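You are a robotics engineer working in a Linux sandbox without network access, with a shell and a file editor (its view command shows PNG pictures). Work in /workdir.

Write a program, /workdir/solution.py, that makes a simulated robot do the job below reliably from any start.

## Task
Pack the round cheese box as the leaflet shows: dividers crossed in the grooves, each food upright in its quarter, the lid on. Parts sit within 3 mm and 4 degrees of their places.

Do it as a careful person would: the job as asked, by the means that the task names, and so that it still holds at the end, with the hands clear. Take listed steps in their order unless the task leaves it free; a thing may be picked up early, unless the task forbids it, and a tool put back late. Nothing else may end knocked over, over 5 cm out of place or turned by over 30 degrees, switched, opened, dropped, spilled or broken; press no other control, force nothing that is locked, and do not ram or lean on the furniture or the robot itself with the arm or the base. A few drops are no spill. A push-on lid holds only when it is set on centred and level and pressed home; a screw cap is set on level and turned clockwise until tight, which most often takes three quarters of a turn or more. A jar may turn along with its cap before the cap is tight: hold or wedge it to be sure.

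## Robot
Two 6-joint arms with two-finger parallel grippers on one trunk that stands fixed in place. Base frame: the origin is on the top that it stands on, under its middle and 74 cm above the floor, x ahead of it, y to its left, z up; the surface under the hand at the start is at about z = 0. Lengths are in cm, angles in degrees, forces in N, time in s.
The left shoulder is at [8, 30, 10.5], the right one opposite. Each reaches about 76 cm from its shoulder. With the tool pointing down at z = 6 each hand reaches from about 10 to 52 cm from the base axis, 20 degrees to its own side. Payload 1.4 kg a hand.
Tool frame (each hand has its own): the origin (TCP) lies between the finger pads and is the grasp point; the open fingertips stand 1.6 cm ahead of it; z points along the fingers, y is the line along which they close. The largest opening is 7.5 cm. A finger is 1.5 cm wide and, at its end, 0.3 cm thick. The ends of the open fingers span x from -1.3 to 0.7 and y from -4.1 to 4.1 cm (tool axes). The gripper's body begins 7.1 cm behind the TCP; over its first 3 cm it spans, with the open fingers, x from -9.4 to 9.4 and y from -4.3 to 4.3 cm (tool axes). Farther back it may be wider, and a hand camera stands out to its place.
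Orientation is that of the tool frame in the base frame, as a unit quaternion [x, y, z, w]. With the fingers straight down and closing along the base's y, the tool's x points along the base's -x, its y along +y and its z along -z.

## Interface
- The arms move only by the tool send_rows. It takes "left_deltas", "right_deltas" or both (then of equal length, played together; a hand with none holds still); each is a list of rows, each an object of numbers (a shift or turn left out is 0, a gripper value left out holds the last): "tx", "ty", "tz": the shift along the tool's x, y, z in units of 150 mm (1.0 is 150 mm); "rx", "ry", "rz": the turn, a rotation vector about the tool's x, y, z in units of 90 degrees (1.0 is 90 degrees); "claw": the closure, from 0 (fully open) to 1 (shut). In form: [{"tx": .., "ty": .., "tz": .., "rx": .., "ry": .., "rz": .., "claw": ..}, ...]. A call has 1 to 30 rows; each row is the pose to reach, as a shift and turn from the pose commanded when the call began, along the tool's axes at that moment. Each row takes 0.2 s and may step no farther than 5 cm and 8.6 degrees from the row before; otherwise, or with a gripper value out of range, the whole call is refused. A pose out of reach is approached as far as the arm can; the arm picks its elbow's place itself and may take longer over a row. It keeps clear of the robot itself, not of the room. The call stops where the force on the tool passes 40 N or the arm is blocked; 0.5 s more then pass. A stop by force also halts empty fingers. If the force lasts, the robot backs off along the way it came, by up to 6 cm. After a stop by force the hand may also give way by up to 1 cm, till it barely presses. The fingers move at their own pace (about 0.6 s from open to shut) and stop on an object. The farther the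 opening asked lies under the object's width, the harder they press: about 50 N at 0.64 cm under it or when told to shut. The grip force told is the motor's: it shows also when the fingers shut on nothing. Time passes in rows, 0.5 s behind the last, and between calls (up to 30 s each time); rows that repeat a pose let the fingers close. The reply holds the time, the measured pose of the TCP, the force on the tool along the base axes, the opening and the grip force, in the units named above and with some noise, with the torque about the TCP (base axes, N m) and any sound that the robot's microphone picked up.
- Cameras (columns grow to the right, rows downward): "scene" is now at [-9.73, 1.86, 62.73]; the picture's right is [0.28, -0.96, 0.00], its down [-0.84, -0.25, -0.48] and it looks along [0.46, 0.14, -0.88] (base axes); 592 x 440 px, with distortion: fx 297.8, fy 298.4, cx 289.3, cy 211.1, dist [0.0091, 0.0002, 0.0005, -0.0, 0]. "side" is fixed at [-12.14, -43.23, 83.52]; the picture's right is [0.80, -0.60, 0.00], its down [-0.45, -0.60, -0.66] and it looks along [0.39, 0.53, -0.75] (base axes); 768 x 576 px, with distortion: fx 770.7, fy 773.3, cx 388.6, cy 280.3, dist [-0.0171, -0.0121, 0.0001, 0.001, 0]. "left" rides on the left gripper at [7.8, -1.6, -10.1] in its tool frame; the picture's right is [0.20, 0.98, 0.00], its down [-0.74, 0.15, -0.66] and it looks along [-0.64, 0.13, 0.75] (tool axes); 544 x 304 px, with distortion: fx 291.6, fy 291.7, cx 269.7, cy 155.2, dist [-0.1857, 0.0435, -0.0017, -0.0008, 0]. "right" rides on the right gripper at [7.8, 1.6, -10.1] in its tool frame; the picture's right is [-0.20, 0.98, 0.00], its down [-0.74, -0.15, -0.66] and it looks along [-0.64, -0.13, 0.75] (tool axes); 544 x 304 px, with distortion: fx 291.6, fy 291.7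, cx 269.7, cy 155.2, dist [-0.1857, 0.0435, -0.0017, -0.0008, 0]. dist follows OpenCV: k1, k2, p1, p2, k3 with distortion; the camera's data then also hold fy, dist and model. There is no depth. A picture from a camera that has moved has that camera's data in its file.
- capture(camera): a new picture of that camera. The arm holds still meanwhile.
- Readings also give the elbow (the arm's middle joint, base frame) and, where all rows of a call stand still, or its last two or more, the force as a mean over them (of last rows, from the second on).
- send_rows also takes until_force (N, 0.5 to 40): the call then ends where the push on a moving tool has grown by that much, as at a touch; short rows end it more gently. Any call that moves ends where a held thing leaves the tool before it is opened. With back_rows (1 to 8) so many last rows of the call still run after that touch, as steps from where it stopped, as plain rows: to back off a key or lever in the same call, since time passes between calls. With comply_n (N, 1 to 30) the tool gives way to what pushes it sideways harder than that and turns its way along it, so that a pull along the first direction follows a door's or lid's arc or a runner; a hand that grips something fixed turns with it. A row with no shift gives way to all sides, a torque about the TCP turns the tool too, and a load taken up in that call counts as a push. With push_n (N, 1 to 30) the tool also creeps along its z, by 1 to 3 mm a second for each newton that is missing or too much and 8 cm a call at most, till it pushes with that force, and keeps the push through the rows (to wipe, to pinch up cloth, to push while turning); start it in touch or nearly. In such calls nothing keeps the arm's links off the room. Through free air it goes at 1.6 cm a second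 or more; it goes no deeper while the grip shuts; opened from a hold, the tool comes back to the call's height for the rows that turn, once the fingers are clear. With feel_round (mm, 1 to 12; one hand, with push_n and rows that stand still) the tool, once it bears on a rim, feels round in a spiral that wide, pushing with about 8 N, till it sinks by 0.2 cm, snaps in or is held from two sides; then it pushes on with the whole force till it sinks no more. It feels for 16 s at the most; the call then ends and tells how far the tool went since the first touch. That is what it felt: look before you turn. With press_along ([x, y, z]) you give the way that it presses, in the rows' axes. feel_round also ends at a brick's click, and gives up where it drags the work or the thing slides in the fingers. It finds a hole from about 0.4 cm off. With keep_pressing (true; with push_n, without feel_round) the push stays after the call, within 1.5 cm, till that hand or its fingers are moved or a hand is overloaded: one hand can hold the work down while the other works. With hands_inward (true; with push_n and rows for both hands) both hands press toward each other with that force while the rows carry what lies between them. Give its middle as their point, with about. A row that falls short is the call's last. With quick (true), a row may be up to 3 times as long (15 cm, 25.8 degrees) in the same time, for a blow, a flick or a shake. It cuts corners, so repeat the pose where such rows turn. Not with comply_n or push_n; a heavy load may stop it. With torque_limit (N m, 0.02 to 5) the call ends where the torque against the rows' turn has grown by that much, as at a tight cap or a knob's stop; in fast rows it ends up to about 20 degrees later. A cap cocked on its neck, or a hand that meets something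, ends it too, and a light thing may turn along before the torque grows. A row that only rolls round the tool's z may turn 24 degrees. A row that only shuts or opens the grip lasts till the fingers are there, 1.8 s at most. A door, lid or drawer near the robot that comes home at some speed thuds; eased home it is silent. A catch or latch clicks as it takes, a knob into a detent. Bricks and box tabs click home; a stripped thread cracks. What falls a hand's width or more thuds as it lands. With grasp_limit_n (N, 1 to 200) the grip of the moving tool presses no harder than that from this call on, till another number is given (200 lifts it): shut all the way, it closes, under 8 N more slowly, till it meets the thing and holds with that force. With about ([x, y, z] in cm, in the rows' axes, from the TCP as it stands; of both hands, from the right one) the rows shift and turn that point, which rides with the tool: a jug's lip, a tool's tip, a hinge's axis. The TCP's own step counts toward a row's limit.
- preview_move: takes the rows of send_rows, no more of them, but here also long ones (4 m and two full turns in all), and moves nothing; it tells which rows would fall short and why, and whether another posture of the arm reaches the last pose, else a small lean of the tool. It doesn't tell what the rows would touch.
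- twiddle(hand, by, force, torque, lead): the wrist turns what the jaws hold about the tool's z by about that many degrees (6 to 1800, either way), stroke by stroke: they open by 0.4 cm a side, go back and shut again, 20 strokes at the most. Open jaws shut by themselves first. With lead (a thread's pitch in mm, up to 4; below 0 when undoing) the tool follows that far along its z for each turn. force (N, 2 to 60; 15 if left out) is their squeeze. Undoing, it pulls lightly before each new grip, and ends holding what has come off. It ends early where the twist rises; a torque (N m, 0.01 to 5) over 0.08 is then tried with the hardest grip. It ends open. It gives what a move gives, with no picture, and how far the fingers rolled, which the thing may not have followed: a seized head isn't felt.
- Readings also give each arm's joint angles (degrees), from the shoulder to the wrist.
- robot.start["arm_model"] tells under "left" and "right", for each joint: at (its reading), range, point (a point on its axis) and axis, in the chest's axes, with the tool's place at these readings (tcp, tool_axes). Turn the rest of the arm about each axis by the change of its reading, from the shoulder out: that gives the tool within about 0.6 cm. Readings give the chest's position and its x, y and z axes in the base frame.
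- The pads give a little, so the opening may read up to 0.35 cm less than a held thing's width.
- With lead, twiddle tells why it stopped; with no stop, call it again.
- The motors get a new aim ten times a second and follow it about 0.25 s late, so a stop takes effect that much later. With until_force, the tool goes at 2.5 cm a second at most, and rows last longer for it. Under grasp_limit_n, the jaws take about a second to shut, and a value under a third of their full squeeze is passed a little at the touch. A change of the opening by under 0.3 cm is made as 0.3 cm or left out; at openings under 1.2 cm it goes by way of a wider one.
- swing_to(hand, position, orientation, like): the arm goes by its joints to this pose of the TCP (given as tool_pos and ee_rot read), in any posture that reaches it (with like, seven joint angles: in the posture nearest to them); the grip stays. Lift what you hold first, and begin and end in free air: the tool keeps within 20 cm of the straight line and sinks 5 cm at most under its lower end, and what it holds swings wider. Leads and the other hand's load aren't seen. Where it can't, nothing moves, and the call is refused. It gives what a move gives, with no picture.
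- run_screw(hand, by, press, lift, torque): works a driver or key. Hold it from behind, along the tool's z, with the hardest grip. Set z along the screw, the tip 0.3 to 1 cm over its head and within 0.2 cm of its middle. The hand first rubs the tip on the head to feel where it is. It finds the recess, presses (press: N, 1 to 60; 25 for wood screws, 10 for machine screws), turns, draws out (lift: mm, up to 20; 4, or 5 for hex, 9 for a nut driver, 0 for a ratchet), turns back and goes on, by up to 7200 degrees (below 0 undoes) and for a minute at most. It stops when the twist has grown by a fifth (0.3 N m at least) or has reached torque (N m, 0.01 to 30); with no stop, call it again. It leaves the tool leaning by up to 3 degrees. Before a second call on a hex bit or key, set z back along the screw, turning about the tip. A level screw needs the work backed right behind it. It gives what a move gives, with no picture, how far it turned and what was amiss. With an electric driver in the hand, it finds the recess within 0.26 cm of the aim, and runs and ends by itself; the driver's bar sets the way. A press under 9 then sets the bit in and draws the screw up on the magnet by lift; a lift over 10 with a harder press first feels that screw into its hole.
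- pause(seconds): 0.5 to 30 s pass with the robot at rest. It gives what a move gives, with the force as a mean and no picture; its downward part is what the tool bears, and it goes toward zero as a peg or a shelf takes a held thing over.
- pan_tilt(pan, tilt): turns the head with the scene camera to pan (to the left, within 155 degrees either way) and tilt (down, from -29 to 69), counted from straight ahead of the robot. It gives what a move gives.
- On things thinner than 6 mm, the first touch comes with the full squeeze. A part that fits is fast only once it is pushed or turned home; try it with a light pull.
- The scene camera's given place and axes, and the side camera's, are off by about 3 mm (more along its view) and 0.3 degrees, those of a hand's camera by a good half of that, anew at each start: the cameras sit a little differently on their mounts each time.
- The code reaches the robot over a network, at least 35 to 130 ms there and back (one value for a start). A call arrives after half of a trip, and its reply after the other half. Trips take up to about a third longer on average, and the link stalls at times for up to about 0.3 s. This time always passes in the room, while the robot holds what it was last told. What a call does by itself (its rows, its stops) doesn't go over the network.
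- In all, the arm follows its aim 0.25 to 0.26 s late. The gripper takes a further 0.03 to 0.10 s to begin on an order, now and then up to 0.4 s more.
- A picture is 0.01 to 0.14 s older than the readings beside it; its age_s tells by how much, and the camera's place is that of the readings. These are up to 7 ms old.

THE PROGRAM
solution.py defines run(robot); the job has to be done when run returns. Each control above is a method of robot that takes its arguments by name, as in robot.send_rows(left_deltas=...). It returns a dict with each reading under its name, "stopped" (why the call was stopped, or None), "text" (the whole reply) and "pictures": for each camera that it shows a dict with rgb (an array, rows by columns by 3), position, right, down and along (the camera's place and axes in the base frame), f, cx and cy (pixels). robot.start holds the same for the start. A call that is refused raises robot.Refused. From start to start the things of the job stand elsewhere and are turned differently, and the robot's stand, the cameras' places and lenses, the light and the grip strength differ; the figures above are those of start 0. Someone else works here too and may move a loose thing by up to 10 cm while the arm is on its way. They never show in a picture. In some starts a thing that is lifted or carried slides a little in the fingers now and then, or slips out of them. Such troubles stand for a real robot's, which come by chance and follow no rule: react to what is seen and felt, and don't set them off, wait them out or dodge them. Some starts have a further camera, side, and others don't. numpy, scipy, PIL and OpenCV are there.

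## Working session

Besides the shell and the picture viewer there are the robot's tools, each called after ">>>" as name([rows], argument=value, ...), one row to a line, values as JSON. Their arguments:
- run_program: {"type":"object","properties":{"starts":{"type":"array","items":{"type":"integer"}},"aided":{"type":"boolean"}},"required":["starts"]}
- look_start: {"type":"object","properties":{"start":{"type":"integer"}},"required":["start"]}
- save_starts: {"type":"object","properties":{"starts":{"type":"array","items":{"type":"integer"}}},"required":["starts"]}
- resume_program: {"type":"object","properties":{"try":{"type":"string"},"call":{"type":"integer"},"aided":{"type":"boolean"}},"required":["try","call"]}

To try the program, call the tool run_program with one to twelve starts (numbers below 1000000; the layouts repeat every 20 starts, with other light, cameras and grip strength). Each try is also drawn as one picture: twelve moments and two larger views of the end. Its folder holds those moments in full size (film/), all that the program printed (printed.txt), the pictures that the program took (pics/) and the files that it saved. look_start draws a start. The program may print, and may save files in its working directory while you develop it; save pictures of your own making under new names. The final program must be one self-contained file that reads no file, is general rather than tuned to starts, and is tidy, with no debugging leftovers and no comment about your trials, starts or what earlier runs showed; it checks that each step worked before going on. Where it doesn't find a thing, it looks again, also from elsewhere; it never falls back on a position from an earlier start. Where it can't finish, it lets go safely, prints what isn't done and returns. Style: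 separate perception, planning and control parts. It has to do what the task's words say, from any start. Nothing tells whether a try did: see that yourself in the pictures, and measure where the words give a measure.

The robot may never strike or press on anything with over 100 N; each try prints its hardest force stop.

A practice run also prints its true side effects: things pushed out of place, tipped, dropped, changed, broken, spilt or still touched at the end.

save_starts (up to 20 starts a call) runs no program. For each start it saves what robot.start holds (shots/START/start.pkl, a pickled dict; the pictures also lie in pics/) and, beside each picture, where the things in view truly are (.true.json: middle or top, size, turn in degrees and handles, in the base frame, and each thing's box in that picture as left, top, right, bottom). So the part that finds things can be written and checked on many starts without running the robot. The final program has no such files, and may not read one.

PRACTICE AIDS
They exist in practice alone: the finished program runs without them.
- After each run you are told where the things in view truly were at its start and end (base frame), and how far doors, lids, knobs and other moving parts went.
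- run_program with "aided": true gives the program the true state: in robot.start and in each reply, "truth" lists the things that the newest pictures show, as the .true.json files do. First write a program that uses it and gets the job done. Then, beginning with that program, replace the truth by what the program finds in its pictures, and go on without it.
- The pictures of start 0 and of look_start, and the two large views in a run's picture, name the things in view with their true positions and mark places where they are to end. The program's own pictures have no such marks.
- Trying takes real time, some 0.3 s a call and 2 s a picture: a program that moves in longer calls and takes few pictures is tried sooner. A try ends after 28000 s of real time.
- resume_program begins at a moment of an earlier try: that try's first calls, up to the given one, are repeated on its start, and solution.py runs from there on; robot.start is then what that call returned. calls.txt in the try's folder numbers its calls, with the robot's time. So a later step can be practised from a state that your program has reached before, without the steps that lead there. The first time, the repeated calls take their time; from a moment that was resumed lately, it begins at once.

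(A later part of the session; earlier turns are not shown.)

```bash
cd /workdir; cat src/p2_perception.py
```

```text
# ======================================================================================
# Perception: finding a shape in one picture
# ======================================================================================

TONE_MIX = np.array([[0.3, 1, 0], [0.55, -1, 1], [0.15, 0, -1]], np.float32)
GAMMA = 2.4

Fit = namedtuple("Fit", "pose information pull edges_seen edges_found colour")


class View:
    """One picture, with its lens and a mask of the pixels that the robot itself doesn't cover."""

    def __init__(self, camera, picture):
        self.camera, self.read_pose = camera, read_camera(picture)
        self.focal = np.array([picture["f"], picture.get("fy", picture["f"])])
        self.centre = np.array([picture["cx"], picture["cy"]])
        self.distortion = picture.get("dist", np.zeros(5))
        rgb = picture["rgb"].astype(np.float32)
        self.light = cv2.GaussianBlur(((rgb + 14) / 128) ** GAMMA, (0, 0), 0.6)
        tone = np.log(cv2.GaussianBlur(rgb, (0, 0), 0.6) + 20) @ TONE_MIX
        wood = tone[::4, ::4][(tone[::4, ::4] > (4.2, 0.1, 0.2)).all(-1)]
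        self.tone = tone - (np.median(wood, 0) if len(wood) > 200 else np.float32((5.0, 0.2, 0.3)))
        self.burnt = cv2.blur((rgb[..., [1, 0, 1]] > 246).astype(np.float32), (3, 3))
        self.free = np.zeros(rgb.shape[:2], np.uint8)
        self.free[2:-2, 2:-2] = 1

    def project(self, T, points):
        q = apply(T, points)
        depth = np.maximum(q[..., 2], 0.5)
        x, y = q[..., 0] / depth, q[..., 1] / depth
        k1, k2, p1, p2, k3 = self.distortion
        r2 = np.minimum(x * x + y * y, 4)
        k = 1 + r2 * (k1 + r2 * (k2 + r2 * k3))
        return np.stack([x * k + 2 * p1 * x * y + p2 * (r2 + 2 * x * x),
                         y * k + p1 * (r2 + 2 * y * y) + 2 * p2 * x * y], -1) * self.focal + self.centre

    @staticmethod
    def sample(image, pixels, mode=cv2.INTER_LINEAR):
        flat = pixels.reshape(-1, 2).astype(np.float32)
        rows = np.resize(flat, (len(flat) // 1024 + 1, 1024, 2))
        values = cv2.remap(image, rows, None, mode).reshape((-1,) + image.shape[2:])
        return values[:len(flat)].reshape(pixels.shape[:-1] + image.shape[2:])

    def shows(self, pixels):
        return self.sample(self.free, pixels, cv2.INTER_NEAREST) > 0

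    def hide(self, T, points, margin=4):
        """Mask the convex hull of the points, if they lie before the camera."""
        if apply(T, points)[:, 2].min() > 0.5:
            hull = cv2.convexHull(np.round(self.project(T, points)).astype(np.int32))
            cv2.fillConvexPoly(self.free, hull, 0)
            cv2.polylines(self.free, [hull], True, 0, 2 * margin)

    def normals(self, T, edges):
        """Where the edges lie in the picture, and the unit vectors across them."""
        pixels = self.project(T, edges[:, :3])
        along = self.project(T, edges[:, :3] + 0.01 * edges[:, 3:6]) - pixels
        across = self.project(T, edges[:, :3] + 0.01 * edges[:, 6:9]) - pixels
        normal = unit(along[..., ::-1] * (-1, 1))
        return pixels, normal * np.where(dot(normal, across) < 0, -1, 1)[..., None]


def edge_strength(step, change):
    return np.where(change.any(-1), dot(step, change), np.linalg.norm(step, axis=-1))


def mean_seen(values, seen, unseen=0.25):
    """The mean over the last axis, drawn towards a middling value where little is seen."""
    weights = np.where(seen, 1, 0.35)
    return (np.where(seen, values, unseen) * weights).sum(-1) / np.maximum(weights.sum(-1), 1e-6)


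def edge_score(view, T, edges, span):
    pixels, normal = view.normals(T, edges)
    step = view.sample(view.tone, pixels + span * normal) - view.sample(view.tone, pixels - span * normal)
    return mean_seen(np.clip(edge_strength(step, edges[:, 9:]) / 0.2, -0.5, 1), view.shows(pixels))


def colour_match(view, T, patches):
    pixels = view.project(T, patches[:, :3])
    off = (view.sample(view.tone, pixels) - patches[:, 3:6]) / patches[:, 6:]
    off = np.where((off < 0) & (view.sample(view.burnt, pixels) > 0.3), 0, off)
    return np.exp(-dot(off, off) / 4), view.shows(pixels)


def thinned(rows, count):
    return rows[::max(1, round(len(rows) / count))]


def match_edges(view, T, edges, reach):
    """Look across each edge for the nearest clear step of tone; gives pixels, normals and weights."""
    pixels, normal = view.normals(T, edges)
    offsets = np.arange(-reach - 1.5, reach + 1.6, 0.5)
    line = pixels[:, None] + offsets[:, None] * normal[:, None]
    light = sum(view.sample(view.light, line + k * normal[:, None, ::-1] * (-1, 1)) for k in (-1.2, 0, 1.2))
    profile = light / (light.mean(1, keepdims=True) + 1e-4) @ TONE_MIX / GAMMA
    strength = edge_strength(profile[:, 4:] - profile[:, :-4], edges[:, None, 9:])
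    before, at, after, offsets = strength[:, :-2], strength[:, 1:-1], strength[:, 2:], offsets[3:-3]
    peaks = (at >= before) & (at > after) & view.shows(line[:, 3:-3])
    appeal = peaks * np.sqrt(np.maximum(at, 0)) * np.exp(-0.5 * (offsets / reach) ** 2)
    best = np.arange(len(edges)), appeal.argmax(1)
    shift = offsets[best[1]] + 0.25 * (before - after)[best] / np.minimum((before - 2 * at + after)[best], -1e-6)
    weight = np.clip((at[best] - 0.025) / 0.08, 0, 1) * (appeal[best] > 0)
    return pixels + (shift * (weight > 0))[:, None] * normal, normal, weight


class Search:
    """Finds a thing near its expected pose in the camera's frame.

    spread is the covariance of that pose, as a twist in the thing's frame. unblocked tells
    which of some points in that frame no other thing hides.
    """

    def __init__(self, view, thing, expected, spread, unblocked):
        self.view, self.thing, self.unblocked = view, thing, unblocked
        self.expected, self.spread, self.root = expected, spread, np.linalg.cholesky(spread)
        points = thing.edges(invert(expected)[:3, 3])[:, :3]
        pixels = view.project(self.pose_at(np.vstack([np.zeros(6), self.root.T])), points)
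        self.in_view = view.shows(pixels[0])
        self.in_view[self.in_view] = unblocked(points[self.in_view])
        self.blur = np.sqrt(np.median(((pixels[1:] - pixels[0]) ** 2).sum((0, 2))))  # in pixels

    def pose_at(self, x):
        return self.expected @ twist(x)

    def model(self, T):
        eye = invert(T)[:3, 3]
        return [rows[self.unblocked(rows[:, :3])] for rows in (self.thing.edges(eye), self.thing.patches(eye))]

    def rough(self, random):
        """A likely twist, by sampling ever closer round the best poses so far."""
        edges, patches = self.model(self.expected)
        edges, root, blur = thinned(edges, 90), self.root, self.blur
        best, step = np.zeros((1, 6)), 1.4
        while step * blur > 2.5:
            draws = best[random.integers(len(best), size=700)] + step * random.standard_normal((700, 6))
            draws = np.vstack([best, draws])
            T = self.pose_at(draws @ root.T)
            score = (edge_score(self.view, T, edges, np.clip(step * blur / 5, 1.5, 4))
                     + 0.6 * mean_seen(*colour_match(self.view, T, patches)) - 0.004 * dot(draws, draws))
            best, step = draws[np.argsort(-score)[:12]], step * 0.45
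        return root @ best[0]

    def refine(self, x):
        """Fit the edges robustly, starting from the twist x."""
        view, prior = self.view, np.linalg.inv(self.spread)
        for reach in (5, 4, 3, 2, 2):
            edges, patches = self.model(self.pose_at(x))
            edges = edges[view.shows(view.project(self.pose_at(x), edges[:, :3]))]
            if len(edges) < 12:
                return None
            target, normal, weight = match_edges(view, self.pose_at(x), edges, reach)
            nudged = self.pose_at(x) @ twist(np.vstack([np.zeros(6), 1e-3 * np.eye(6)]))
            offsets = dot(view.project(nudged, edges[:, :3]) - target, normal)
            residual, J, step = offsets[0], (offsets[1:] - offsets[0]).T / 1e-3, np.zeros(6)
            for scale in np.geomspace(reach, max(0.6, reach / 5), 8):
                weighted = J.T * weight / (1 + ((residual + J @ step) / scale) ** 2) ** 2 / max(1, scale) ** 2
                step = -np.linalg.solve(weighted @ J + prior, weighted @ residual + prior @ x)
            x, residual = untwist(twist(x) @ twist(step)), residual + J @ step
        match, seen = colour_match(view, self.pose_at(x), patches)
        return Fit(self.pose_at(x), weighted @ J, -weighted @ residual, len(edges),
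                   np.mean(np.minimum(2 * weight, 1) * (np.abs(residual) < 1)),
                   match[seen].mean() if seen.sum() > 2 else np.nan)

    def run(self, random):
        """The best fit, or None if too little of the thing is in view to judge."""
        if self.in_view.sum() < 16 or (self.blur > 12 and self.in_view.mean() < 0.3):
            return None
        starts = [np.zeros(6), self.rough(random), self.rough(random)]
        fits = [self.refine(x) for k, x in enumerate(starts) if k == 0 or x.any()]
        return max(filter(None, fits), default=None, key=fit_merit)


def fit_merit(fit):
    return fit.edges_found + 0.5 * np.nan_to_num(fit.colour, nan=0.4)


def is_sound(fit):
    return fit is not None and fit.edges_found > 0.45 and not fit.colour < 0.3


def scan_table(view, world, thing, count=5):
    """The likeliest upright poses of the thing anywhere on the table; world is seen from the camera."""
    eye = invert(world)[:3, 3]
    x, y = grid(np.arange(6, 58, 0.6), np.arange(-42, 72, 0.6))
    spots = np.c_[x, y, 0 * x + TRAY_FLOOR / 2]
    yaws = {0: [0.0], 180: np.arange(-84.0, 90, 6), 360: np.arange(-44.0, 45, 4)}[thing.symmetry]
    model_eye = np.array([0, -35.0, eye[2]])
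    edges, patches = thinned(thing.edges(model_eye), 80), thing.patches(model_eye)
    shortlist = []
    for yaw in yaws:
        T = pose(about(Z, heading(spots - eye) - 90 + yaw), spots)
        colour = mean_seen(*colour_match(view, world @ T, patches), unseen=0.1)
        keep = np.argsort(-colour)[:3000 // len(yaws)]
        shortlist.append((T[keep], colour[keep]))
    T, colour = map(np.concatenate, zip(*shortlist))
    T = T[np.argsort(-colour - edge_score(view, world @ T, edges, 1.6))]
    found = []
    while len(T) and len(found) < count:
        found.append(T[0])
        T = T[np.linalg.norm(T[:, :2, 3] - T[0, :2, 3], axis=1) > 2.5]
    return found


def find_trays(view, world):
    """Outlines of the trays on the table."""
    x, y = np.meshgrid(np.arange(0, 60, 0.5), np.arange(-50, 80, 0.5), indexing="ij")
    pixels = view.project(world, np.stack([x, y, 0 * x + TRAY_FLOOR], -1))
    tone = view.sample(view.tone, pixels)
    blue = ((tone[..., 1] < -0.15) & (tone[..., 2] < -0.2) & view.shows(pixels)).astype(np.uint8)
    count, labels = cv2.connectedComponents(cv2.morphologyEx(blue, cv2.MORPH_OPEN, np.ones((2, 2), np.uint8)))
    return [cv2.convexHull(np.c_[x[labels == k], y[labels == k]].astype(np.float32))
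            for k in range(1, count) if (labels == k).sum() > 240]


# ======================================================================================
# Perception: the belief about where everything truly is
# ======================================================================================

class Belief:
    """An extended Kalman filter over the things' poses and the errors of the arms and cameras.

    The arms' readings are off by degrees, so each picture of a thing also calibrates the arm
    that took it. A thing's pose is kept relative to its carrier: the table (None), the box or
    a hand. Methods that take x work on a stack of states, which gives their derivatives.
    """

    PLAY = np.array([0.08, 0.08, 0.1, 0.15, 0.25, 0.25])  # joint errors that change as the arm moves

    def __init__(self, start, linkages):
        self.linkages = linkages
        self.mean, self.cov, self.slots = np.zeros(0), np.zeros((0, 0)), {}
        self.carrier, self.anchor = {}, {}
        self.reading = {hand: read_tool(start, hand) for hand in HANDS}
        self.opening = {hand: start[hand + "_grip_width"] for hand in HANDS}
        self.head = read_camera(start["pictures"]["scene"])
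        self.reset("scene", [0.3, 0.3, 0.5, 0.3, 0.3, 0.3])
        for hand in HANDS:
            self.reset((hand, "offset"), [1, 1, 1.2, 2, 3, 3.5])
            self.reset((hand, "flex"), [0.01, 0.1, 0.15, 0.4, 0.6, 0.3], [0, 0.1, 0.2, 0.6, 1, 0.5])
            self.reset((hand, "play"), self.PLAY)
            self.reset((hand, "shift"), [1, 1, 1])
            self.reset((hand, "mount"), [0.17, 0.17, 0.2, 0.2, 0.2, 0.2])

    def reset(self, key, sigma, mean=0.0):
        if key not in self.slots:
            self.slots[key] = slice(len(self.mean), len(self.mean) + len(sigma))
            self.mean, self.cov = np.pad(self.mean, (0, len(sigma))), np.pad(self.cov, (0, len(sigma)))
        slot = self.slots[key]
        self.mean[slot], self.cov[slot], self.cov[:, slot] = mean, 0, 0
        self.loosen(key, sigma)

    def loosen(self, key, sigma):
        self.cov[self.slots[key], self.slots[key]] += np.diag(np.square(sigma))

    def value(self, key, x):
        return (self.mean if x is None else x)[..., self.slots[key]]

    def note_reading(self, hand, reading):
        step = untwist(invert(self.reading[hand]) @ reading)
        kept = np.exp(-(np.linalg.norm(step[:3]) + np.linalg.norm(step[3:]) / 3) / 12)
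        slot = self.slots[hand, "play"]
        self.mean[slot] *= kept
        self.cov[slot] *= kept
        self.cov[:, slot] *= kept
        self.loosen((hand, "play"), self.PLAY * np.sqrt(1 - kept ** 2))
        self.reading[hand] = reading

    def tool(self, hand, x=None, reading=None):
        """The true pose of the tool."""
        T = self.reading[hand] if reading is None else reading
        _, points, axes = self.linkages[hand].solve(T)
        errors = (self.value((hand, "offset"), x) + self.value((hand, "play"), x)
                  + self.value((hand, "flex"), x) * self.linkages[hand].gravity(T))
        for joint in range(5, -1, -1):
            R = about(axes[joint], errors[..., joint])
            T = pose(R, points[joint] - R @ points[joint]) @ T
        return pose(p=self.value((hand, "shift"), x)) @ T

    def reading_for(self, hand, target):
        """What the arm reads when its tool truly is at the target."""
        reading = target
        for _ in range(4):
            reading = reading @ invert(self.tool(hand, reading=reading)) @ target
        return reading

    def camera(self, name, x=None):
        if name == "scene":
            return self.head @ twist(self.value("scene", x))
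        return self.tool(name, x) @ self.linkages[name].mount @ twist(self.value((name, "mount"), x))

    def place(self, item, x=None):
        """The true pose of the table (None), a hand or a thing."""
        if item is None:
            return np.eye(4)
        if item in HANDS:
            return self.tool(item, x)
        return self.place(self.carrier[item], x) @ self.anchor[item] @ twist(self.value(item, x))

    def relative(self, item, to, x=None):
        return invert(self.place(to, x)) @ self.place(item, x)

    def things(self):
        return list(self.carrier)

    def put(self, thing, T, sigma, carrier=None):
        """Begin anew with the thing at the true pose T."""
        self.anchor[thing] = invert(self.place(carrier)) @ T
        self.carrier[thing] = carrier
        self.reset(thing, sigma)

    def forget(self, thing):
        self.carrier.pop(thing, None)

    def swap(self, a, b):
        for table in (self.slots, self.anchor, self.carrier):
            table[a], table[b] = table[b], table[a]

    def hand_over(self, thing, carrier, sigma=np.zeros(6), turn=np.eye(4)):
        """The thing moves with the carrier from now on; its frame is turned and then trusted to sigma."""
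        anchor, J = self.linearise(lambda x: self.relative(thing, carrier, x) @ turn)
        change = np.eye(len(self.mean))
        change[self.slots[thing]] = J
        self.cov = change @ self.cov @ change.T
        self.carrier[thing], self.anchor[thing], self.mean[self.slots[thing]] = carrier, anchor, 0
        self.loosen(thing, sigma)

    def linearise(self, function):
        T = function(self.mean + np.vstack([0 * self.mean, 1e-4 * np.eye(len(self.mean))]))
        return T[0], untwist(invert(T[0]) @ T[1:]).T / 1e-4

    def fuse(self, function, measured, information, pull=np.zeros(6), noise=np.zeros((6, 6))):
        """Take in a measurement of the pose function(x), given in information form."""
        before = self.mean
        for _ in range(3):
            T, J = self.linearise(lambda x: invert(measured) @ function(x))
            error = untwist(T) + J @ (before - self.mean)
            gain = self.cov @ J.T @ np.linalg.inv(np.eye(6) + information @ (J @ self.cov @ J.T + noise))
            self.mean = before + gain @ (pull - information @ error)
        self.cov = self.cov - gain @ information @ J @ self.cov
        self.cov = (self.cov + self.cov.T) / 2

    def constrain(self, thing, to, measured, sigma):
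        """Take in that the thing has this pose relative to a carrier; sigma may be infinite."""
        self.fuse(lambda x: self.relative(thing, to, x), measured, np.diag(np.array(sigma, float) ** -2))


class Vision:
    """Takes pictures and feeds what they show into the belief."""

    def __init__(self, robot, belief):
        self.robot, self.belief = robot, belief
        self.random = np.random.default_rng(0)
        self.trays, self.last = [], None

    def capture(self, camera):
        self.last = self.view(camera, self.robot.capture(camera=camera)["pictures"][camera])
        return self.last

    def view(self, camera, picture):
        belief, view = self.belief, View(camera, picture)
        if camera in HANDS:
            belief.note_reading(camera, view.read_pose @ invert(belief.linkages[camera].mount))
        else:
            belief.head = view.read_pose
        world = invert(belief.camera(camera))
        for hand in HANDS:
            T = world @ belief.tool(hand)
            for finger in finger_corners(FINGER[:, 0], belief.opening[hand]):
                for sections in zip(finger, finger[1:]):
                    view.hide(T, np.vstack(sections), 5 if hand == camera else 3)
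            view.hide(T, PALM)
            centres, radii = belief.linkages[hand].links(belief.tool(hand))
            shown = Linkage.WHOLE_ARM if hand == camera else slice(None)
            for centre, radius in zip(apply(world, centres)[shown], radii[shown]):
                view.hide(pose(p=centre), spokes(12) * radius * 0.9, 1)
        return view

    def unblocked(self, view, thing, T):
        """A test for points of the thing at the true pose T: does no other thing hide them?"""
        belief = self.belief
        eye = belief.camera(view.camera)[:3, 3]
        others = [(other, invert(belief.place(other))) for other in belief.things()
                  if other is not thing and not isinstance(other, Leaflet)]
        steps = np.arange(0.5, 14, 0.3)[:, None]

        def test(points):
            points = apply(T, points)
            rays = points[:, None] + unit(eye - points)[:, None] * steps
            clear = np.ones(len(points), bool)
            for other, frame in others:
                local = apply(frame, rays)
                if len(points) and np.linalg.norm(local[..., :2], axis=-1).min() < other.radius + 0.2:
                    clear &= other.distance(local).min(1) > 0.08
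            return clear
        return test

    def noise(self, view, thing, T):
        """Covariance of a fit's error from small faults in the model and the lens."""
        eye = invert(T)[:3, 3]
        distance = np.linalg.norm(eye)
        bias = 0.01 + 0.15 * distance / view.focal[0]
        noise = np.diag([1.5 * bias] * 3 + [np.degrees(bias / thing.radius)] * 3) ** 2
        noise[:3, :3] += np.outer(eye, eye) * (bias / thing.radius) ** 2
        return noise

    def search(self, view, thing, doubt=np.zeros(6)):
        belief = self.belief
        expected, J = belief.linearise(lambda x: invert(belief.camera(view.camera, x)) @ belief.place(thing, x))
        spread = J @ belief.cov @ J.T + self.noise(view, thing, expected) + np.diag(np.square(doubt))
        return Search(view, thing, expected, spread, self.unblocked(view, thing, belief.place(thing)))

    def observe(self, view, thing, doubt=np.zeros(6)):
        """Update the belief from the picture. True: seen; False: not there; None: out of view.

        doubt is how far the thing may have shifted unnoticed; it counts only if the picture says so.
        """
        belief, search = self.belief, self.search(view, thing, doubt)
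        in_passing = not doubt.any() and search.blur > 5
        fit = None if in_passing and search.in_view.mean() < 0.75 else search.run(self.random)
        if fit is None:
            return None
        off = untwist(invert(search.expected) @ fit.pose)

        def surprise(spread):
            return off @ np.linalg.solve(np.eye(6) + fit.information @ spread, fit.information @ off)

        if not is_sound(fit) or surprise(search.spread) > 40:
            return False
        if surprise(search.spread - np.diag(np.square(doubt))) > surprise(search.spread) + 10:
            belief.loosen(thing, doubt)
        belief.fuse(lambda x: invert(belief.camera(view.camera, x)) @ belief.place(thing, x),
                    fit.pose, fit.information, fit.pull, self.noise(view, thing, fit.pose))
        return True

    def stand(self, thing, T):
        """Believe that the thing stands upright about at T, on a tray or on the table."""
        spot = float(T[0, 3]), float(T[1, 3])
        if not isinstance(thing, Part):
            z, z_sigma = 0, 0.02
        elif any(cv2.pointPolygonTest(tray, spot, True) > 1 for tray in self.trays):
            z, z_sigma = TRAY_FLOOR, 0.03
        else:
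            z, z_sigma = TRAY_FLOOR / 2, TRAY_FLOOR / 2
        self.belief.put(thing, pose(about(Z, heading(T[:, 0])), (*spot, z)),
                        [0.6, 0.6, z_sigma, 0.1, 0.1, 3 if thing.symmetry else 0.01])

    def discover(self, view, thing):
        """Look for a thing all over the table, where no known thing stands; True if it was found."""
        belief = self.belief
        belief.forget(thing)
        taken = [(other, invert(belief.place(other))) for other in belief.things()]
        options = []
        for T in scan_table(view, invert(belief.camera(view.camera)), thing):
            middle = T[None, :3, 3] + 0.5 * thing.height * Z
            if all(other.distance(apply(frame, middle))[0] > 1.2 for other, frame in taken):
                self.stand(thing, T)
                fit = self.search(view, thing).run(self.random)
                if is_sound(fit):
                    options.append((fit_merit(fit), belief.camera(view.camera) @ fit.pose))
        if options:
            self.stand(thing, max(options, key=lambda option: option[0])[1])
            if self.observe(view, thing):
                return True
        belief.forget(thing)
        return False

    def notch_height(self, view, divider):
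        """Positive if the picture shows a gap in the divider's upper half, negative for the lower."""
        T = invert(self.belief.camera(view.camera)) @ self.belief.place(divider)
        x, z = np.meshgrid(np.r_[-1.4, 1.4, np.arange(-0.4, 0.5, 0.1)], (0.6, 1.1, 1.6, 2.8, 3.3, 3.8))
        tone = view.sample(view.tone, view.project(T, np.stack([x, 0 * x, z], -1)))
        gap = np.linalg.norm(tone[:, 2:] - tone[:, :2].mean(1, keepdims=True), axis=-1)
        return gap[3:].mean(0).max() - gap[:3].mean(0).max()

    def tell_dividers_apart(self, view, up, down):
        if self.notch_height(view, up) < self.notch_height(view, down):
            self.belief.swap(up, down)

    def find_grooves(self, view, box):
        """Turn the box's frame so that its x runs through the grooves to the robot's right."""
        belief = self.belief
        T, world = belief.place(box), invert(belief.camera(view.camera))
        options = []
        for yaw in np.arange(-135, -45, 0.5):
            turned = pose(about(Z, yaw), T[:3, 3])
            edges = box.groove_edges(invert(world @ turned)[:3, 3])
            pixels, normal = view.normals(world @ turned, edges)
            step = view.sample(view.tone, pixels + 1.5 * normal) - view.sample(view.tone, pixels - 1.5 * normal)
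            options.append(((np.clip(step[:, 0], -0.3, 0.3) * view.shows(pixels)).sum(), yaw))
        support, yaw = max(options)
        if support < 4:
            return False
        belief.hand_over(box, None, [0.05, 0.05, 0, 0, 0, 1], pose(about(Z, yaw - heading(T[:, 0]))))
        box.grooves_known = True
        return True
```

```bash
cd /workdir; cat src/p3_planning.py src/p4_control.py
```

```text
# ======================================================================================
# Planning
# ======================================================================================

CARRY_HEIGHT = Box.height + 1.4  # of the lowest point of a hand or of what it carries
JOINT_MARGIN = 7                 # covers the errors of the joint readings

Grasp = namedtuple("Grasp", "hand grip pick_turn place_turn score")


def mast_distance(points):
    """The head's mast stands at the origin and leans back."""
    return np.minimum(drum_distance(points, 7.0, 0, 11),
                      drum_distance(points + np.multiply.outer(points[..., 2], 0.1 * X), 4.0, 0, 70))


def ball_gap(centres, radii, other_centres, other_radii):
    gaps = np.linalg.norm(centres[..., :, None, :] - other_centres[..., None, :, :], axis=-1)
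    return (gaps - radii[:, None] - other_radii).min((-1, -2))


def blend(count):
    """Fractions of a move, easing in and out; the largest step is about 1.5 / count."""
    s = np.arange(1, count + 1) / count
    return s * s * (3 - 2 * s)


def straight(start, end, step):
    """Poses along a straight line, no more than step apart."""
    move = untwist(invert(start) @ end)
    count = int(1.5 * max(np.linalg.norm(move[:3]) / step, np.linalg.norm(move[3:]) / 4)) + 1
    return start @ twist(np.outer(blend(count), move))


class Planner:
    """Chooses poses and routes for the hands, from the belief."""

    def __init__(self, belief):
        self.belief, self.linkages = belief, belief.linkages

    @staticmethod
    def other(hand):
        return HANDS[hand == HANDS[0]]

    def rest_pose(self, hand):
        """Out of the other arm's way and of the head's view, without swinging out to the right."""
        yaw, reach, height, pitch = (108, 40, 15, 20) if hand == "left" else (0, 24, 30, 50)
        return tool_pose(self.linkages[hand].base + reach * level(yaw) + height * Z, yaw, pitch)

    def distance(self, points, ignore=()):
        """From the points to the nearest thing that no hand holds."""
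        belief = self.belief
        nearest = np.minimum(points[..., 2], mast_distance(points))
        for thing in belief.things():
            if thing not in ignore and belief.carrier[thing] not in HANDS:
                nearest = np.minimum(nearest, thing.distance(apply(invert(belief.place(thing)), points)))
        return nearest

    def arm_gap(self, hand, T, other_pose):
        centres, radii = self.linkages[hand].balls(T, MAX_OPENING)
        others, other_radii = self.linkages[self.other(hand)].balls(other_pose, MAX_OPENING)
        mine, theirs = [np.r_[0:len(r):9, np.flatnonzero(r)] for r in (radii, other_radii)]
        return ball_gap(centres[..., mine, :], radii[mine], others[theirs], other_radii[theirs])

    def clearance(self, hand, T, opening, ignore=()):
        """The least gap from the arm to the things, and from the hand to its own upper arm."""
        centres, radii = self.linkages[hand].balls(T, opening)
        moving = np.arange(len(radii)) != np.argmax(radii)
        to_things = (self.distance(centres[..., moving, :], ignore) - radii[moving]).min(-1)
        links, sizes = self.linkages[hand].links(T)
        to_itself = ball_gap(links[..., Linkage.HAND, :], sizes[Linkage.HAND],
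                             links[..., Linkage.UPPER_ARM, :], sizes[Linkage.UPPER_ARM])
        return np.minimum(to_things, to_itself + 0.5)

    def rate(self, hand, T, lift, opening, part, enough):
        """How good the tool poses T are for gripping or releasing a part; -inf if they won't do."""
        linkage = self.linkages[hand]
        slack = np.minimum(linkage.slack(T), linkage.slack(raised(T, lift)))
        score, able = np.full(slack.shape, -np.inf), slack > JOINT_MARGIN
        if able.any():
            T = T[able]
            gap = self.clearance(hand, T, opening, [part])
            apart = self.arm_gap(hand, T, self.rest_pose(self.other(hand)))
            angles = linkage.solve(T)[0]
            rating = (2 * np.minimum(gap / enough, 1) + np.minimum(slack[able], 18) / 25
                      - np.abs(angles[:, 5]) / 300 - np.abs(angles[:, 4]) / 100)
            score[able] = np.where((gap > -0.1) & (apart > 2.5), rating, -np.inf)
        return score

    def grasp(self, part, goal, start=None):
        """The best way to take the part from the start or its place to the goal with one grip, or None."""
        (grips, merits), turns, options = part.grips(), part.turns(), []
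        here = self.belief.place(part) if start is None else start
        packed = self.belief.carrier[part] is not None
        for hand in HANDS:
            pick = self.rate(hand, here @ turns @ grips[:, None], CARRY_HEIGHT - here[2, 3],
                             part.width + (part.release + 0.2 if packed else part.approach), part, 0.8)
            place = self.rate(hand, goal @ turns @ grips[:, None], CARRY_HEIGHT - goal[2, 3],
                              part.width + part.release, part, 0.5)
            scores = merits + pick.max(1) + place.max(1)
            k = scores.argmax()
            if np.isfinite(scores[k]):
                options.append(Grasp(hand, grips[k], turns[pick[k].argmax()], turns[place[k].argmax()], scores[k]))
        return max(options, default=None, key=lambda grasp: grasp.score)

    def viewpoint(self, hand, target, distance, yaw=None, pitch=25, keep_off=()):
        """A tool pose whose camera sees the target beside the fingers, as near to the wish as may be.

        keep_off are poses of the other hand that have to stay clear. None if there is no such pose.
        """
        linkage = self.linkages[hand]
        bearing = heading(target - linkage.base)
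        yaw = bearing if yaw is None else yaw
        yaws, pitches, distances = grid(yaw + np.arange(-100.0, 101, 10), pitch + np.arange(-15.0, 21, 5),
                                        distance * np.array([0.9, 1, 1.12, 1.25, 1.4]))
        T = tool_pose((0, 0, 0), yaws, pitches)
        camera = T @ linkage.mount
        T[:, :3, 3] = target - camera[:, :3, 3] - distances[:, None] * (camera[:, :3, :3] @ unit(Z - 0.24 * Y))
        cost = np.abs(yaws - yaw) / 40 + np.abs(pitches - pitch) / 20 + 4 * np.abs(distances / distance - 1)
        able = (linkage.slack(T) > JOINT_MARGIN + 2) & (T[:, 2, 3] > CARRY_HEIGHT + 1.6)
        T, cost = T[able], cost[able]
        links, sizes = linkage.links(T)
        share = np.linspace(0.1, 1, 7)
        sight = (T @ linkage.mount)[:, None, :3, 3] * (1 - share[:, None]) + np.outer(share, target)
        able = ((self.clearance(hand, T, MAX_OPENING) > 1.5)
                & (ball_gap(sight, share * distance / 4, links[:, Linkage.UPPER_ARM], sizes[Linkage.UPPER_ARM]) > 0))
        for other_pose in keep_off or [self.belief.tool(self.other(hand))]:
            able &= self.arm_gap(hand, T, other_pose) > 3
        return T[able][cost[able].argmin()] if able.any() else None

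    def route(self, hand, end, step):
        """Poses from the hand's place to the end, sweeping round the arm's base, over or past the things."""
        belief, linkage = self.belief, self.linkages[hand]

        def polar(T):
            out, (yaw, pitch, roll) = T[:3, 3] - linkage.base, tool_angles(T)
            return np.array([heading(out), np.hypot(*out[:2]), out[2], wrap(yaw - heading(out)), pitch, roll])

        def poses(c):
            p = linkage.base + level(c[:, 0]) * c[:, 1:2] + np.outer(c[:, 2], Z)
            return tool_pose(p, c[:, 0] + c[:, 3], c[:, 4], c[:, 5])

        a, b = polar(belief.tool(hand)), polar(end)
        held = [apply(belief.relative(part, hand), part.outline())
                for part in belief.things() if belief.carrier[part] == hand]
        best = None
        for out, up, lean in ((0, 0, 0), (0, 4, 0), (-7, 0, 0), (7, 0, 0), (-7, 5, 0), (7, 5, 0), (0, 9, 15),
                              (-14, 5, 10), (12, 9, 15)):
            def path(s, detour=np.array([0, out, up, 0, 0 if held else lean, 0])):
                return poses(a + np.outer(s, b - a) + np.outer(np.sin(np.pi * s), detour))

            T = path(np.linspace(0, 1, 31))
            margins = [self.clearance(hand, T, belief.opening[hand]) - 1.2,
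                       self.arm_gap(hand, T, belief.tool(self.other(hand))) - 2.5,
                       (linkage.slack(T) - JOINT_MARGIN) / 4]
            margins += [self.distance(apply(T, outline)).min(-1) - 1 for outline in held]
            short = sum(min(0, m.min() - min(0, m[0], m[-1])) for m in margins)
            if best is None or short > best[0] + 0.1:
                best = short, path, T
            if short > -0.1:
                break
        short, path, T = best
        if short < -1.2:
            raise Setback(f"there is no clear route for the {hand} hand")
        moves = untwist(invert(T[:-1]) @ T[1:])
        pace = max(np.linalg.norm(moves[:, :3], axis=1).max() / step, np.linalg.norm(moves[:, 3:], axis=1).max() / 7)
        return path(blend(int(1.5 * 30 * pace) + 2))

    def handover_spot(self, part, goal, is_bare):
        """A place on the table where one hand can set the part down for the other to take it on."""
        here = self.belief.place(part)
        x, y = grid(np.arange(12.0, 42, 1.5), np.arange(-24.0, 46, 1.5))
        spots = np.c_[x, y, 0 * x]
        ring = spots[:, None] + 1.5 * Z + np.vstack([spokes(12) * (part.radius + 2), spokes(6) * part.radius / 2])
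        free = (self.distance(ring, [part]).min(1) > 1.4) & is_bare(ring * (1, 1, 0)).all(1)
        reach = np.max([np.linalg.norm(spots - self.linkages[hand].base, axis=1) for hand in HANDS], 0)
        for spot in spots[free][np.argsort(reach[free])][:6]:
            between = pose(here[:3, :3], spot)
            first = self.grasp(part, between)
            if first and self.grasp(part, goal, start=between):
                return between, first
        return None, None


# ======================================================================================
# Control
# ======================================================================================

class Arm:
    """Moves one hand to true poses, by way of the belief's calibration."""

    def __init__(self, robot, belief, planner, hand):
        self.robot, self.belief, self.planner, self.hand = robot, belief, planner, hand
        self.aim = belief.reading[hand]  # the pose last commanded
        self.reply = robot.start

    @property
    def pose(self):
        return self.belief.tool(self.hand)

    @property
    def load(self):
        return next((part for part, carrier in self.belief.carrier.items() if carrier == self.hand), None)

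    @property
    def opening(self):
        return self.reply[self.hand + "_grip_width"]

    def send(self, aims, claw=None, **options):
        """Command up to 30 poses. True if the call ran to its end, False if it stopped at a touch."""
        rows = []
        for move in untwist(invert(self.aim) @ aims) / (15, 15, 15, 90, 90, 90):
            rows.append(dict(zip(("tx", "ty", "tz", "rx", "ry", "rz"), move.tolist())))
            if claw is not None:
                rows[-1]["claw"] = float(claw)
        try:
            self.reply = self.robot.send_rows(**{self.hand + "_deltas": rows}, **options)
        except self.robot.Refused as refusal:
            raise Setback(f"a move of the {self.hand} hand was refused: {refusal}") from None
        for hand in HANDS:
            self.belief.note_reading(hand, read_tool(self.reply, hand))
        self.belief.opening[self.hand] = self.opening
        reading, stopped = self.belief.reading[self.hand], self.reply["stopped"]
        if stopped and "as much as was asked" in stopped:
            along = unit(aims[-1, :3, 3] - self.aim[:3, 3])
            self.aim = pose(p=along * (dot(reading[:3, 3] - self.aim[:3, 3], along) + 0.3)) @ self.aim
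            return False
        if stopped or "out of reach" in self.reply["text"]:
            self.aim = reading
            raise Setback(f"the {self.hand} hand was stopped: {stopped or 'out of reach'}")
        self.aim = aims[-1]
        return True

    def follow(self, aims, **options):
        aims = np.concatenate([aims, aims[-1:], aims[-1:]])
        return all(self.send(part, **options) for part in np.array_split(aims, (len(aims) + 29) // 30))

    def travel(self, target):
        """Go a long way through free air."""
        route = self.planner.route(self.hand, target, 2.4 if self.load else 3.6)
        first = invert(self.pose) @ self.aim
        last = invert(target) @ self.belief.reading_for(self.hand, target)
        self.follow(route @ first @ twist(np.outer(blend(len(route)), untwist(invert(first) @ last))))

    def aim_for(self, target):
        """The command for a target nearby, allowing for how far the arm now trails its command."""
        trail = untwist(invert(self.belief.reading[self.hand]) @ self.aim)
        return self.belief.reading_for(self.hand, target) @ twist(np.clip(trail, -0.8, 0.8))

    def slide(self, target, step=1.5, **options):
        """Go in a straight line; False if a touch ended the move."""
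        return self.follow(straight(self.aim, self.aim_for(target), step), **options)

    def settle(self, target, tolerance=0.05):
        """Work the arm against its friction until it is at the target."""
        for _ in range(6):
            error = untwist(invert(self.pose) @ target)
            if np.linalg.norm(error[:3]) < tolerance and np.linalg.norm(error[3:]) < 0.4:
                break
            self.slide(target)

    def rise(self, z):
        """Go straight up to this height of the tool."""
        if self.pose[2, 3] < z - 0.3:
            self.slide(raised(self.pose, z - self.pose[2, 3]))

    def open(self, width):
        self.send(np.array([self.aim] * 3), claw=max(0.0, 1 - width / MAX_OPENING))

    def close(self, force):
        self.send(np.array([self.aim] * 7), claw=1.0, grasp_limit_n=force)
        for _ in range(3):
            before = self.opening
            self.send(np.array([self.aim] * 2))
            if abs(self.opening - before) < 0.04:
                break

    def holds(self, part):
        return part.width - 0.35 < self.opening < part.width + 0.3 and self.opening > 0.1
```

```bash
cd /workdir; cat src/p5_job.py; cat dev/harness.py dev/build.py dev/show.sh dev/ed.py dev/mv.py
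```

```text
# ======================================================================================
# The job
# ======================================================================================

NUDGED = np.array([0.5, 0.5, 0, 0, 0, 2])       # how far a standing thing may have been pushed
SLIPPED = np.array([0.4, 0, 0.4, 0, 5, 0])      # how far a held thing may have slid in the fingers
SET_DOWN = np.array([0.12, 0.12, 0.12, 1, 1, 0.7])
FREE = np.inf


class Job:
    def __init__(self, robot):
        self.robot = robot
        self.belief = Belief(robot.start, {hand: Linkage(robot.start, hand) for hand in HANDS})
        self.vision, self.planner = Vision(robot, self.belief), Planner(self.belief)
        self.arms = {hand: Arm(robot, self.belief, self.planner, hand) for hand in HANDS}
        self.box, self.leaflet, self.parts = Box(), Leaflet(), leaflet_steps()
        self.calibrated = set()
        self.overview = None

    # ---- looking

    def look(self, camera, *subjects):
        """Take a picture and update all that it shows; tells for each subject whether it was seen."""
        belief, view, seen = self.belief, self.vision.capture(camera), {}
        others = [thing for thing in belief.things()
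                  if thing not in (*subjects, self.leaflet) and belief.carrier[thing] not in HANDS]
        for thing in sorted([*others, *subjects], key=lambda thing: thing is not self.box):
            doubt = SLIPPED if belief.carrier[thing] in HANDS else NUDGED
            seen[thing] = self.vision.observe(view, thing, doubt * (thing in subjects))
        return [seen[thing] for thing in subjects]

    def expect(self, camera, *subjects):
        for thing, seen in zip(subjects, self.look(camera, *subjects)):
            if not seen:
                raise Setback(f"the {thing.name} is not where it was expected")

    def middle(self, thing):
        return self.belief.place(thing)[:3, 3] + Z * thing.height / 2

    def go_and_face(self, hand, target, distance, yaw=None, pitch=25):
        viewpoint = self.planner.viewpoint(hand, target, distance, yaw, pitch)
        if viewpoint is not None:
            self.arms[hand].travel(viewpoint)
        return viewpoint is not None

    def rest(self, hand):
        arm, target = self.arms[hand], self.planner.rest_pose(hand)
        if np.linalg.norm(arm.pose[:3, 3] - target[:3, 3]) > 4:
            arm.rise(CARRY_HEIGHT + 2)
            arm.travel(target)

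    def survey(self):
        """Find every thing from the head, with both arms out of the way."""
        belief, vision = self.belief, self.vision
        for hand in HANDS:
            self.rest(hand)
        view = self.overview = vision.capture("scene")
        vision.trays = find_trays(view, invert(belief.camera("scene")))
        lost = [thing for thing in (self.box, self.leaflet, *self.parts)
                if thing not in belief.carrier or vision.observe(view, thing) is False]
        for thing in lost:
            belief.forget(thing)
        for thing in lost:
            if not vision.discover(view, thing):
                raise Setback(f"the {thing.name} is not to be seen")
        if set(self.parts[:2]) <= set(lost):
            vision.tell_dividers_apart(view, *self.parts[:2])

    def calibrate(self, hand):
        """Let the hand look at the box from a few sides, which tells the errors of its readings."""
        if hand in self.calibrated:
            return
        self.rest(self.planner.other(hand))
        self.arms[hand].open(MAX_OPENING)
        bearing = heading(self.middle(self.box) - self.belief.linkages[hand].base)
        for turn, pitch, distance in ((0, 22, 27), (40, 15, 23), (-40, 25, 24)):
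            if self.go_and_face(hand, self.middle(self.box), distance, bearing + turn, pitch):
                self.expect(hand, self.box)
                if not self.box.grooves_known:
                    self.vision.find_grooves(self.vision.last, self.box)
        if not self.box.grooves_known:
            raise Setback("the grooves of the box are not to be seen")
        self.calibrated.add(hand)

    # ---- moving a part

    def pick(self, part, grasp):
        belief, arm, hand = self.belief, self.arms[grasp.hand], grasp.hand
        packed = belief.carrier[part] is self.box
        belief.hand_over(part, belief.carrier[part], turn=grasp.pick_turn)

        def target(height=0.0):
            T = belief.place(part)
            return raised(T @ grasp.grip, height)

        tip = apply(grasp.grip, FINGER[:1, :1] * Z)[0, 2]
        yaw, pitch, _ = tool_angles(target())
        arm.open(MAX_OPENING)
        self.go_and_face(hand, self.middle(part), 20, yaw, pitch)
        self.expect(hand, part)
        arm.open(part.width + (part.release + 0.2 if packed else part.approach))
        arm.travel(target(CARRY_HEIGHT - belief.place(part)[2, 3] - tip))
        above = part.height - tip + 0.7
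        arm.slide(target(above))
        self.expect(hand, part)
        arm.settle(target(above), 0.08)
        arm.slide(target(), 0.8)
        arm.settle(target(), 0.1)
        arm.close(part.squeeze)
        if not arm.holds(part):
            raise Setback(f"the fingers did not get hold of the {part.name}")
        belief.hand_over(part, hand, [0.06, 0.3, 0.04, 1.5, 0.4, 1.5])
        held = untwist(grasp.grip @ belief.relative(part, hand)) * (1, 0, 1, 0, 1, 0)
        belief.constrain(part, hand, invert(grasp.grip) @ twist(held), [FREE, 0.02, FREE, 0.25, FREE, 0.25])
        arm.rise(arm.pose[2, 3] + CARRY_HEIGHT - belief.place(part)[2, 3])
        if not arm.holds(part):
            raise Setback(f"the {part.name} slipped out")
        self.look(hand, part)

    def tool_over(self, part, goal, height=0.0):
        """The tool pose that brings the held part to this height over the goal."""
        return raised(goal @ self.belief.relative(self.belief.carrier[part], part), height)

    def let_go(self, part, carrier):
        arm = self.arms[self.belief.carrier[part]]
        self.belief.hand_over(part, carrier, SET_DOWN)
        arm.open(part.width + part.release)
        arm.rise(CARRY_HEIGHT + 2)

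    def watcher(self, part, grasp):
        """Bring the free hand's camera to where it sees the part go into the box from the side."""
        hand, goal = self.planner.other(grasp.hand), self.goal(part, grasp)
        busy = [self.arms[grasp.hand].pose, self.tool_over(part, goal)]
        target = goal[:3, 3] * (1, 1, 0) + 6 * Z
        yaw = heading(target - self.belief.linkages[hand].base)
        if part.symmetry:
            yaw += np.clip(wrap(heading(goal[:, 1]) - yaw, 180), -25, 25)
        viewpoint = self.planner.viewpoint(hand, target, 27, yaw, 32, busy)
        if viewpoint is None:
            return "scene"
        self.arms[hand].open(MAX_OPENING)
        self.arms[hand].travel(viewpoint)
        return hand

    def goal(self, part, grasp):
        return self.belief.place(self.box) @ part.seat @ grasp.place_turn

    def place_food(self, part, grasp):
        arm = self.arms[grasp.hand]
        arm.travel(self.tool_over(part, self.goal(part, grasp), CARRY_HEIGHT - Box.floor))
        for height in (CARRY_HEIGHT - Box.floor, 4.9, 1.0):
            arm.settle(self.tool_over(part, self.goal(part, grasp), height), 0.15)
            if height != 4.9:
                self.look(grasp.hand, self.box, part)
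            arm.settle(self.tool_over(part, self.goal(part, grasp), height))
        arm.slide(self.tool_over(part, self.goal(part, grasp), 0.15), 0.5)
        arm.settle(self.tool_over(part, self.goal(part, grasp), 0.15))
        arm.slide(self.tool_over(part, self.goal(part, grasp), -0.05), 0.5)
        self.let_go(part, self.box)
        yaw, pitch, _ = tool_angles(arm.pose)
        arm.open(MAX_OPENING)
        self.go_and_face(grasp.hand, self.middle(part), 19, yaw, 15)
        self.expect(grasp.hand, self.box, part)

    def place_fitting(self, part, grasp):
        """Set a divider into its grooves, or the lid on the box, while the other hand watches."""
        arm, seat = self.arms[grasp.hand], part.seat[2, 3]
        arm.travel(self.tool_over(part, self.goal(part, grasp), CARRY_HEIGHT - seat))
        watcher = self.watcher(part, grasp)
        for height in (CARRY_HEIGHT - seat, part.entry + 0.5 - seat):
            arm.settle(self.tool_over(part, self.goal(part, grasp), height), 0.15)
            self.look(grasp.hand, self.box, part)
            self.expect(watcher, self.box, part)
            arm.settle(self.tool_over(part, self.goal(part, grasp), height))
        arm.slide(self.tool_over(part, self.goal(part, grasp), -part.overtravel), 0.5, until_force=part.push)
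        self.look(watcher, self.box, part)
        self.let_go(part, self.box)
        self.expect(watcher, self.box, part)

    def misfit(self, part):
        """How far the part is from its seat, in cm and in degrees."""
        T = invert(part.seat) @ self.belief.relative(part, self.box)
        turn = abs(wrap(heading(T[:, 0]), part.symmetry)) if part.symmetry else 0
        return np.linalg.norm(T[:3, 3]), np.hypot(tilt_of(T), turn)

    def pack(self, part):
        grasp = self.planner.grasp(part, self.belief.place(self.box) @ part.seat)
        if grasp is None:
            raise Setback(f"the {part.name} is out of reach")
        self.rest(self.planner.other(grasp.hand))
        self.pick(part, grasp)
        (self.place_food if isinstance(part, Food) else self.place_fitting)(part, grasp)

    def run(self):
        for arm in self.arms.values():
            yaw = tool_angles(arm.pose)[0]
            arm.slide(tool_pose(arm.pose[:3, 3] - 14 * level(yaw) + 2 * Z, yaw, 10), 3)
        self.survey()
        for hand in HANDS:
            self.calibrate(hand)
        for part in self.parts:
            self.pack(part)
        for hand in HANDS:
            self.rest(hand)


def run(robot):
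    Job(robot).run()
# ---------------- dev harness (not part of the final program)
import pickle, time, traceback, functools
TN={'box':'round cheese box','divider with its notch up':'notched divider A','divider with its notch down':'notched divider B','cheddar':'waxed cheddar truckle','crackers':'cracker stack','goat cheese':'herb goat cheese','jar':'fig chutney jar','lid':'round box lid','leaflet':'picnic cheese box leaflet'}
def _sn(t): return {'divider with its notch up':'A','divider with its notch down':'B','goat cheese':'goat'}.get(t.name,t.name)
def _v(a,d=2): return '['+' '.join('%.*f'%(d,x) for x in a)+']'
def _T(T):
    return _v(T[:3,3])+'y%.1f p%.1f r%.1f'%tool_angles(T)
class _Dev:
    f=None;log=[];job=None;npic=0;im=None;truth={};depth=0;t=0;ncall=0
def _L(*a):
    print(' '*_Dev.depth+' '.join(map(str,a)),file=_Dev.f,flush=True)
class _Robot:
    def __init__(s,r):
        s.r=r;s.start=r.start;s.Refused=r.Refused;_Dev.log.append(('start',{},r.start));s.note(r.start)
    def note(s,o):
        _Dev.t=o.get('time',_Dev.t)
        if o.get('truth'):
            for x in o['truth']['things'] if isinstance(o['truth'],dict) else o['truth']:
                n=x['name']
                if n=='notched divider': n+=' A' if x['tilt']<90 else ' B'
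                _Dev.truth[n]=x
    def __getattr__(s,n):
        f=getattr(s.r,n)
        def g(**k):
            _Dev.ncall+=1
            try: o=f(**k)
            except s.Refused as e:
                _L('REFUSED',n,e);raise
            _Dev.log.append((n,k,o));s.note(o)
            if n=='send_rows':
                h='left' if 'left_deltas' in k else 'right';rows=k[h+'_deltas']
                extra=[l for l in o['text'].split('\n') if any(w in l for w in ('sound','heard','reach','short','thud','click'))]
                _L('#%d t%.0f'%(_Dev.ncall,o['time']),h[0],len(rows),'rows',{a:b for a,b in k.items() if 'deltas' not in a} or '',rows[0].get('claw',''),'rd',_T(read_tool(o,h)),'F',_v(o[h+'_wrist_force'],0),'w',o[h+'_grip_width'],o[h+'_finger_force'],o['stopped'] or '',extra or '')
            return o
        return g
def _flush():
    if _Dev.im is not None: cv2.imwrite('v%03d.jpg'%_Dev.npic,_Dev.im,[1,92]);_Dev.im=None
def _wrap(cls,name,after=None):
    f=getattr(cls,name)
    @functools.wraps(f)
    def g(s,*a,**k):
        _L('>',name,*[_sn(x) if isinstance(x,Thing) else x if isinstance(x,(str,float,int)) else _T(x) if getattr(x,'shape',0)==(4,4) else '%s %s'%(x.hand,_T(x.grip)) if isinstance(x,Grasp) else '' for x in a])
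        _Dev.depth+=1
        try: r=f(s,*a,**k)
        except Setback as e:
            if not hasattr(e,'told'): e.told=1;_L('SETBACK',e);print('t%.0f setback: %s'%(_Dev.t,e))
            raise
        finally: _Dev.depth-=1
        if after: after(s,r,*a)
        return r
    setattr(cls,name,g)
_view=Vision.view
def _view2(s,c,p):
    _flush();_Dev.npic+=1;v=_view(s,c,p);im=p['rgb'][...,::-1].copy();im[v.free==0]=im[v.free==0]//4*3
    _Dev.im=cv2.resize(im,None,fx=1.5,fy=1.5,interpolation=cv2.INTER_CUBIC);_L('PIC',_Dev.npic,c,'#%d'%_Dev.ncall);return v
Vision.view=_view2
_run=Search.run
def _run2(s,r):
    _Dev.fit=(s,_run(s,r));return _Dev.fit[1]
Search.run=_run2
def _true(t):
    x=_Dev.truth.get(TN[t.name])
    return x and (np.array(x['centre']),x['yaw'],x['tilt'])
def _rel(t):
    j=_Dev.job;B=j.belief
    if j.box not in B.carrier or t is j.leaflet: return ''
    T=B.relative(t,j.box) if t is not j.box else B.place(t);c=apply(T,Z[None]*t.height/2)[0];s='est %s tilt%.1f'%(_v(c),tilt_of(T))+(' yaw%.1f'%heading(T[:,0]) if t.symmetry or t is j.box else '')
    a,b=_true(t),_true(j.box)
    if a and b:
        if t is j.box: s+=' TRUE %s yaw%s'%(_v(a[0],1),a[1])
        else: s+=' err %s tilt%s'%(_v(c-(a[0]-b[0]*(1,1,0))@B.place(j.box)[:3,:3]),a[2])
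    return s
_obs=Vision.observe
def _obs2(s,view,thing,doubt=np.zeros(6)):
    _Dev.fit=(None,None);r=_obs(s,view,thing,doubt);se,f=_Dev.fit
    if f is not None:
        e=se.model(f.pose)[0];q=view.project(f.pose,e[:,:3]);q=q[view.shows(q)]
        for a in q: cv2.circle(_Dev.im,tuple(np.round((a+.5)*1.5-.5).astype(int)),0 if r else 1,(0,255,0) if r else (0,0,255),-1)
        off=untwist(invert(se.expected)@f.pose)
        if doubt.any() or not r: _L('  obs',_sn(thing),'ok' if r else 'FAIL','n%d q%.2f c%.2f'%(f.edges_seen,f.edges_found,f.colour),'off',_v(off[:3]),_v(off[3:],1),_rel(thing))
    elif doubt.any(): _L('  obs',_sn(thing),'out of view')
    return r
Vision.observe=_obs2
_send=Arm.send
def _send2(s,aims,claw=None,**k):
    L=s.belief.linkages[s.hand];q=lambda T:L.solve(T)[0];a0,r0=q(s.aim),q(s.belief.reading[s.hand]);r=_send(s,aims,claw,**k)
    _Dev.joint.append((s.hand,len(aims),claw,k,a0,r0,q(s.aim),q(s.belief.reading[s.hand]),q(aims)));return r
Arm.send=_send2
for _n in ('travel','slide','open','close'): _wrap(Arm,_n)
_wrap(Arm,'settle',lambda s,r,T,*a:_L('  settled',_v(s.pose[:3,3]-T[:3,3]),_v(untwist(invert(T)@s.pose)[3:],1)))
for _n in [n for n in vars(Job) if callable(getattr(Job,n)) and n not in ('__init__','look','expect','middle','tool_over','goal','misfit','run','is_packed','is_bare','over_seat','rest','go_and_face')]:
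    _wrap(Job,_n,(lambda s,r,p,*a:(_L('PACKED',_sn(p),_v(s.misfit(p)),_rel(p)),_Dev.sum.append('%s %.2f/%.1f'%(_sn(p),*s.misfit(p))))) if _n=='pack' else None)
def run(robot):
    _Dev.f=open('dev.txt','w');_Dev.log=[];_Dev.sum=[];_Dev.joint=[];_Dev.npic=_Dev.ncall=_Dev.depth=0;_Dev.truth={};t0=time.process_time()
    try:
        _Dev.job=Job(_Robot(robot));_Dev.job.run()
    except Exception:
        _L(traceback.format_exc());print(traceback.format_exc()[-120:])
    finally:
        _flush();B=_Dev.job.belief
        for k in B.slots:
            if isinstance(k,tuple): _L(k,_v(B.value(k,None)))
        print(' '.join(_Dev.sum),'t%.0f cpu%.0f pics%d calls%d'%(_Dev.t,time.process_time()-t0,_Dev.npic,_Dev.ncall))
        pickle.dump(_Dev.joint,open('joint.pkl','wb'));pickle.dump(_Dev.log,open('log.pkl','wb'))
import glob,sys
src=''.join(open(f).read() for f in sorted(glob.glob('/workdir/src/p*.py'))).rstrip()+'\n'
open('/workdir/dev/sol.py','w').write(src)
if len(sys.argv)>1:
    if sys.argv[1]!='final':
        for f in sys.argv[1:]: src+='\n\n'+open(f'/workdir/dev/{f}.py').read()
    open('/workdir/solution.py','w').write(src)
#!/bin/bash
# show.sh run from-pattern [lines]
grep -v "^(" /workdir/runs/$1/dev.txt | grep -v "> slide\|> open\|> travel\|> close\|^  File\|^    [a-z_ ].*self\.\|~~" | awk "/$2/{p=1} p" | cut -c1-185 | head -${3:-100}
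class F:
    def __init__(s,n):
        import glob
        s.p=glob.glob(f'/workdir/src/p{n}*.py')[0] if isinstance(n,int) else n;s.s=open(s.p).read()
    def rep(s,a,b):
        assert s.s.count(a)==1,(a,s.s.count(a));s.s=s.s.replace(a,b);s.save();return s
    def between(s,a,b,new):
        assert s.s.count(a)==1,(a,s.s.count(a))
        i=s.s.index(a);j=s.s.index(b,i+1) if b else len(s.s);s.s=s.s[:i]+new+s.s[j:];s.save();return s
    def save(s): open(s.p,'w').write(s.s)
import sys
from mont import mont
run=sys.argv[1];ids=[]
for a in sys.argv[4:]:
    ids+=list(range(int(a.split('-')[0]),int(a.split('-')[-1])+1))
mont(['/workdir/runs/%s/v%03d.jpg'%(run,i) for i in ids],int(sys.argv[2]),'/workdir/dev/m0.png',float(sys.argv[3]),ids)
```

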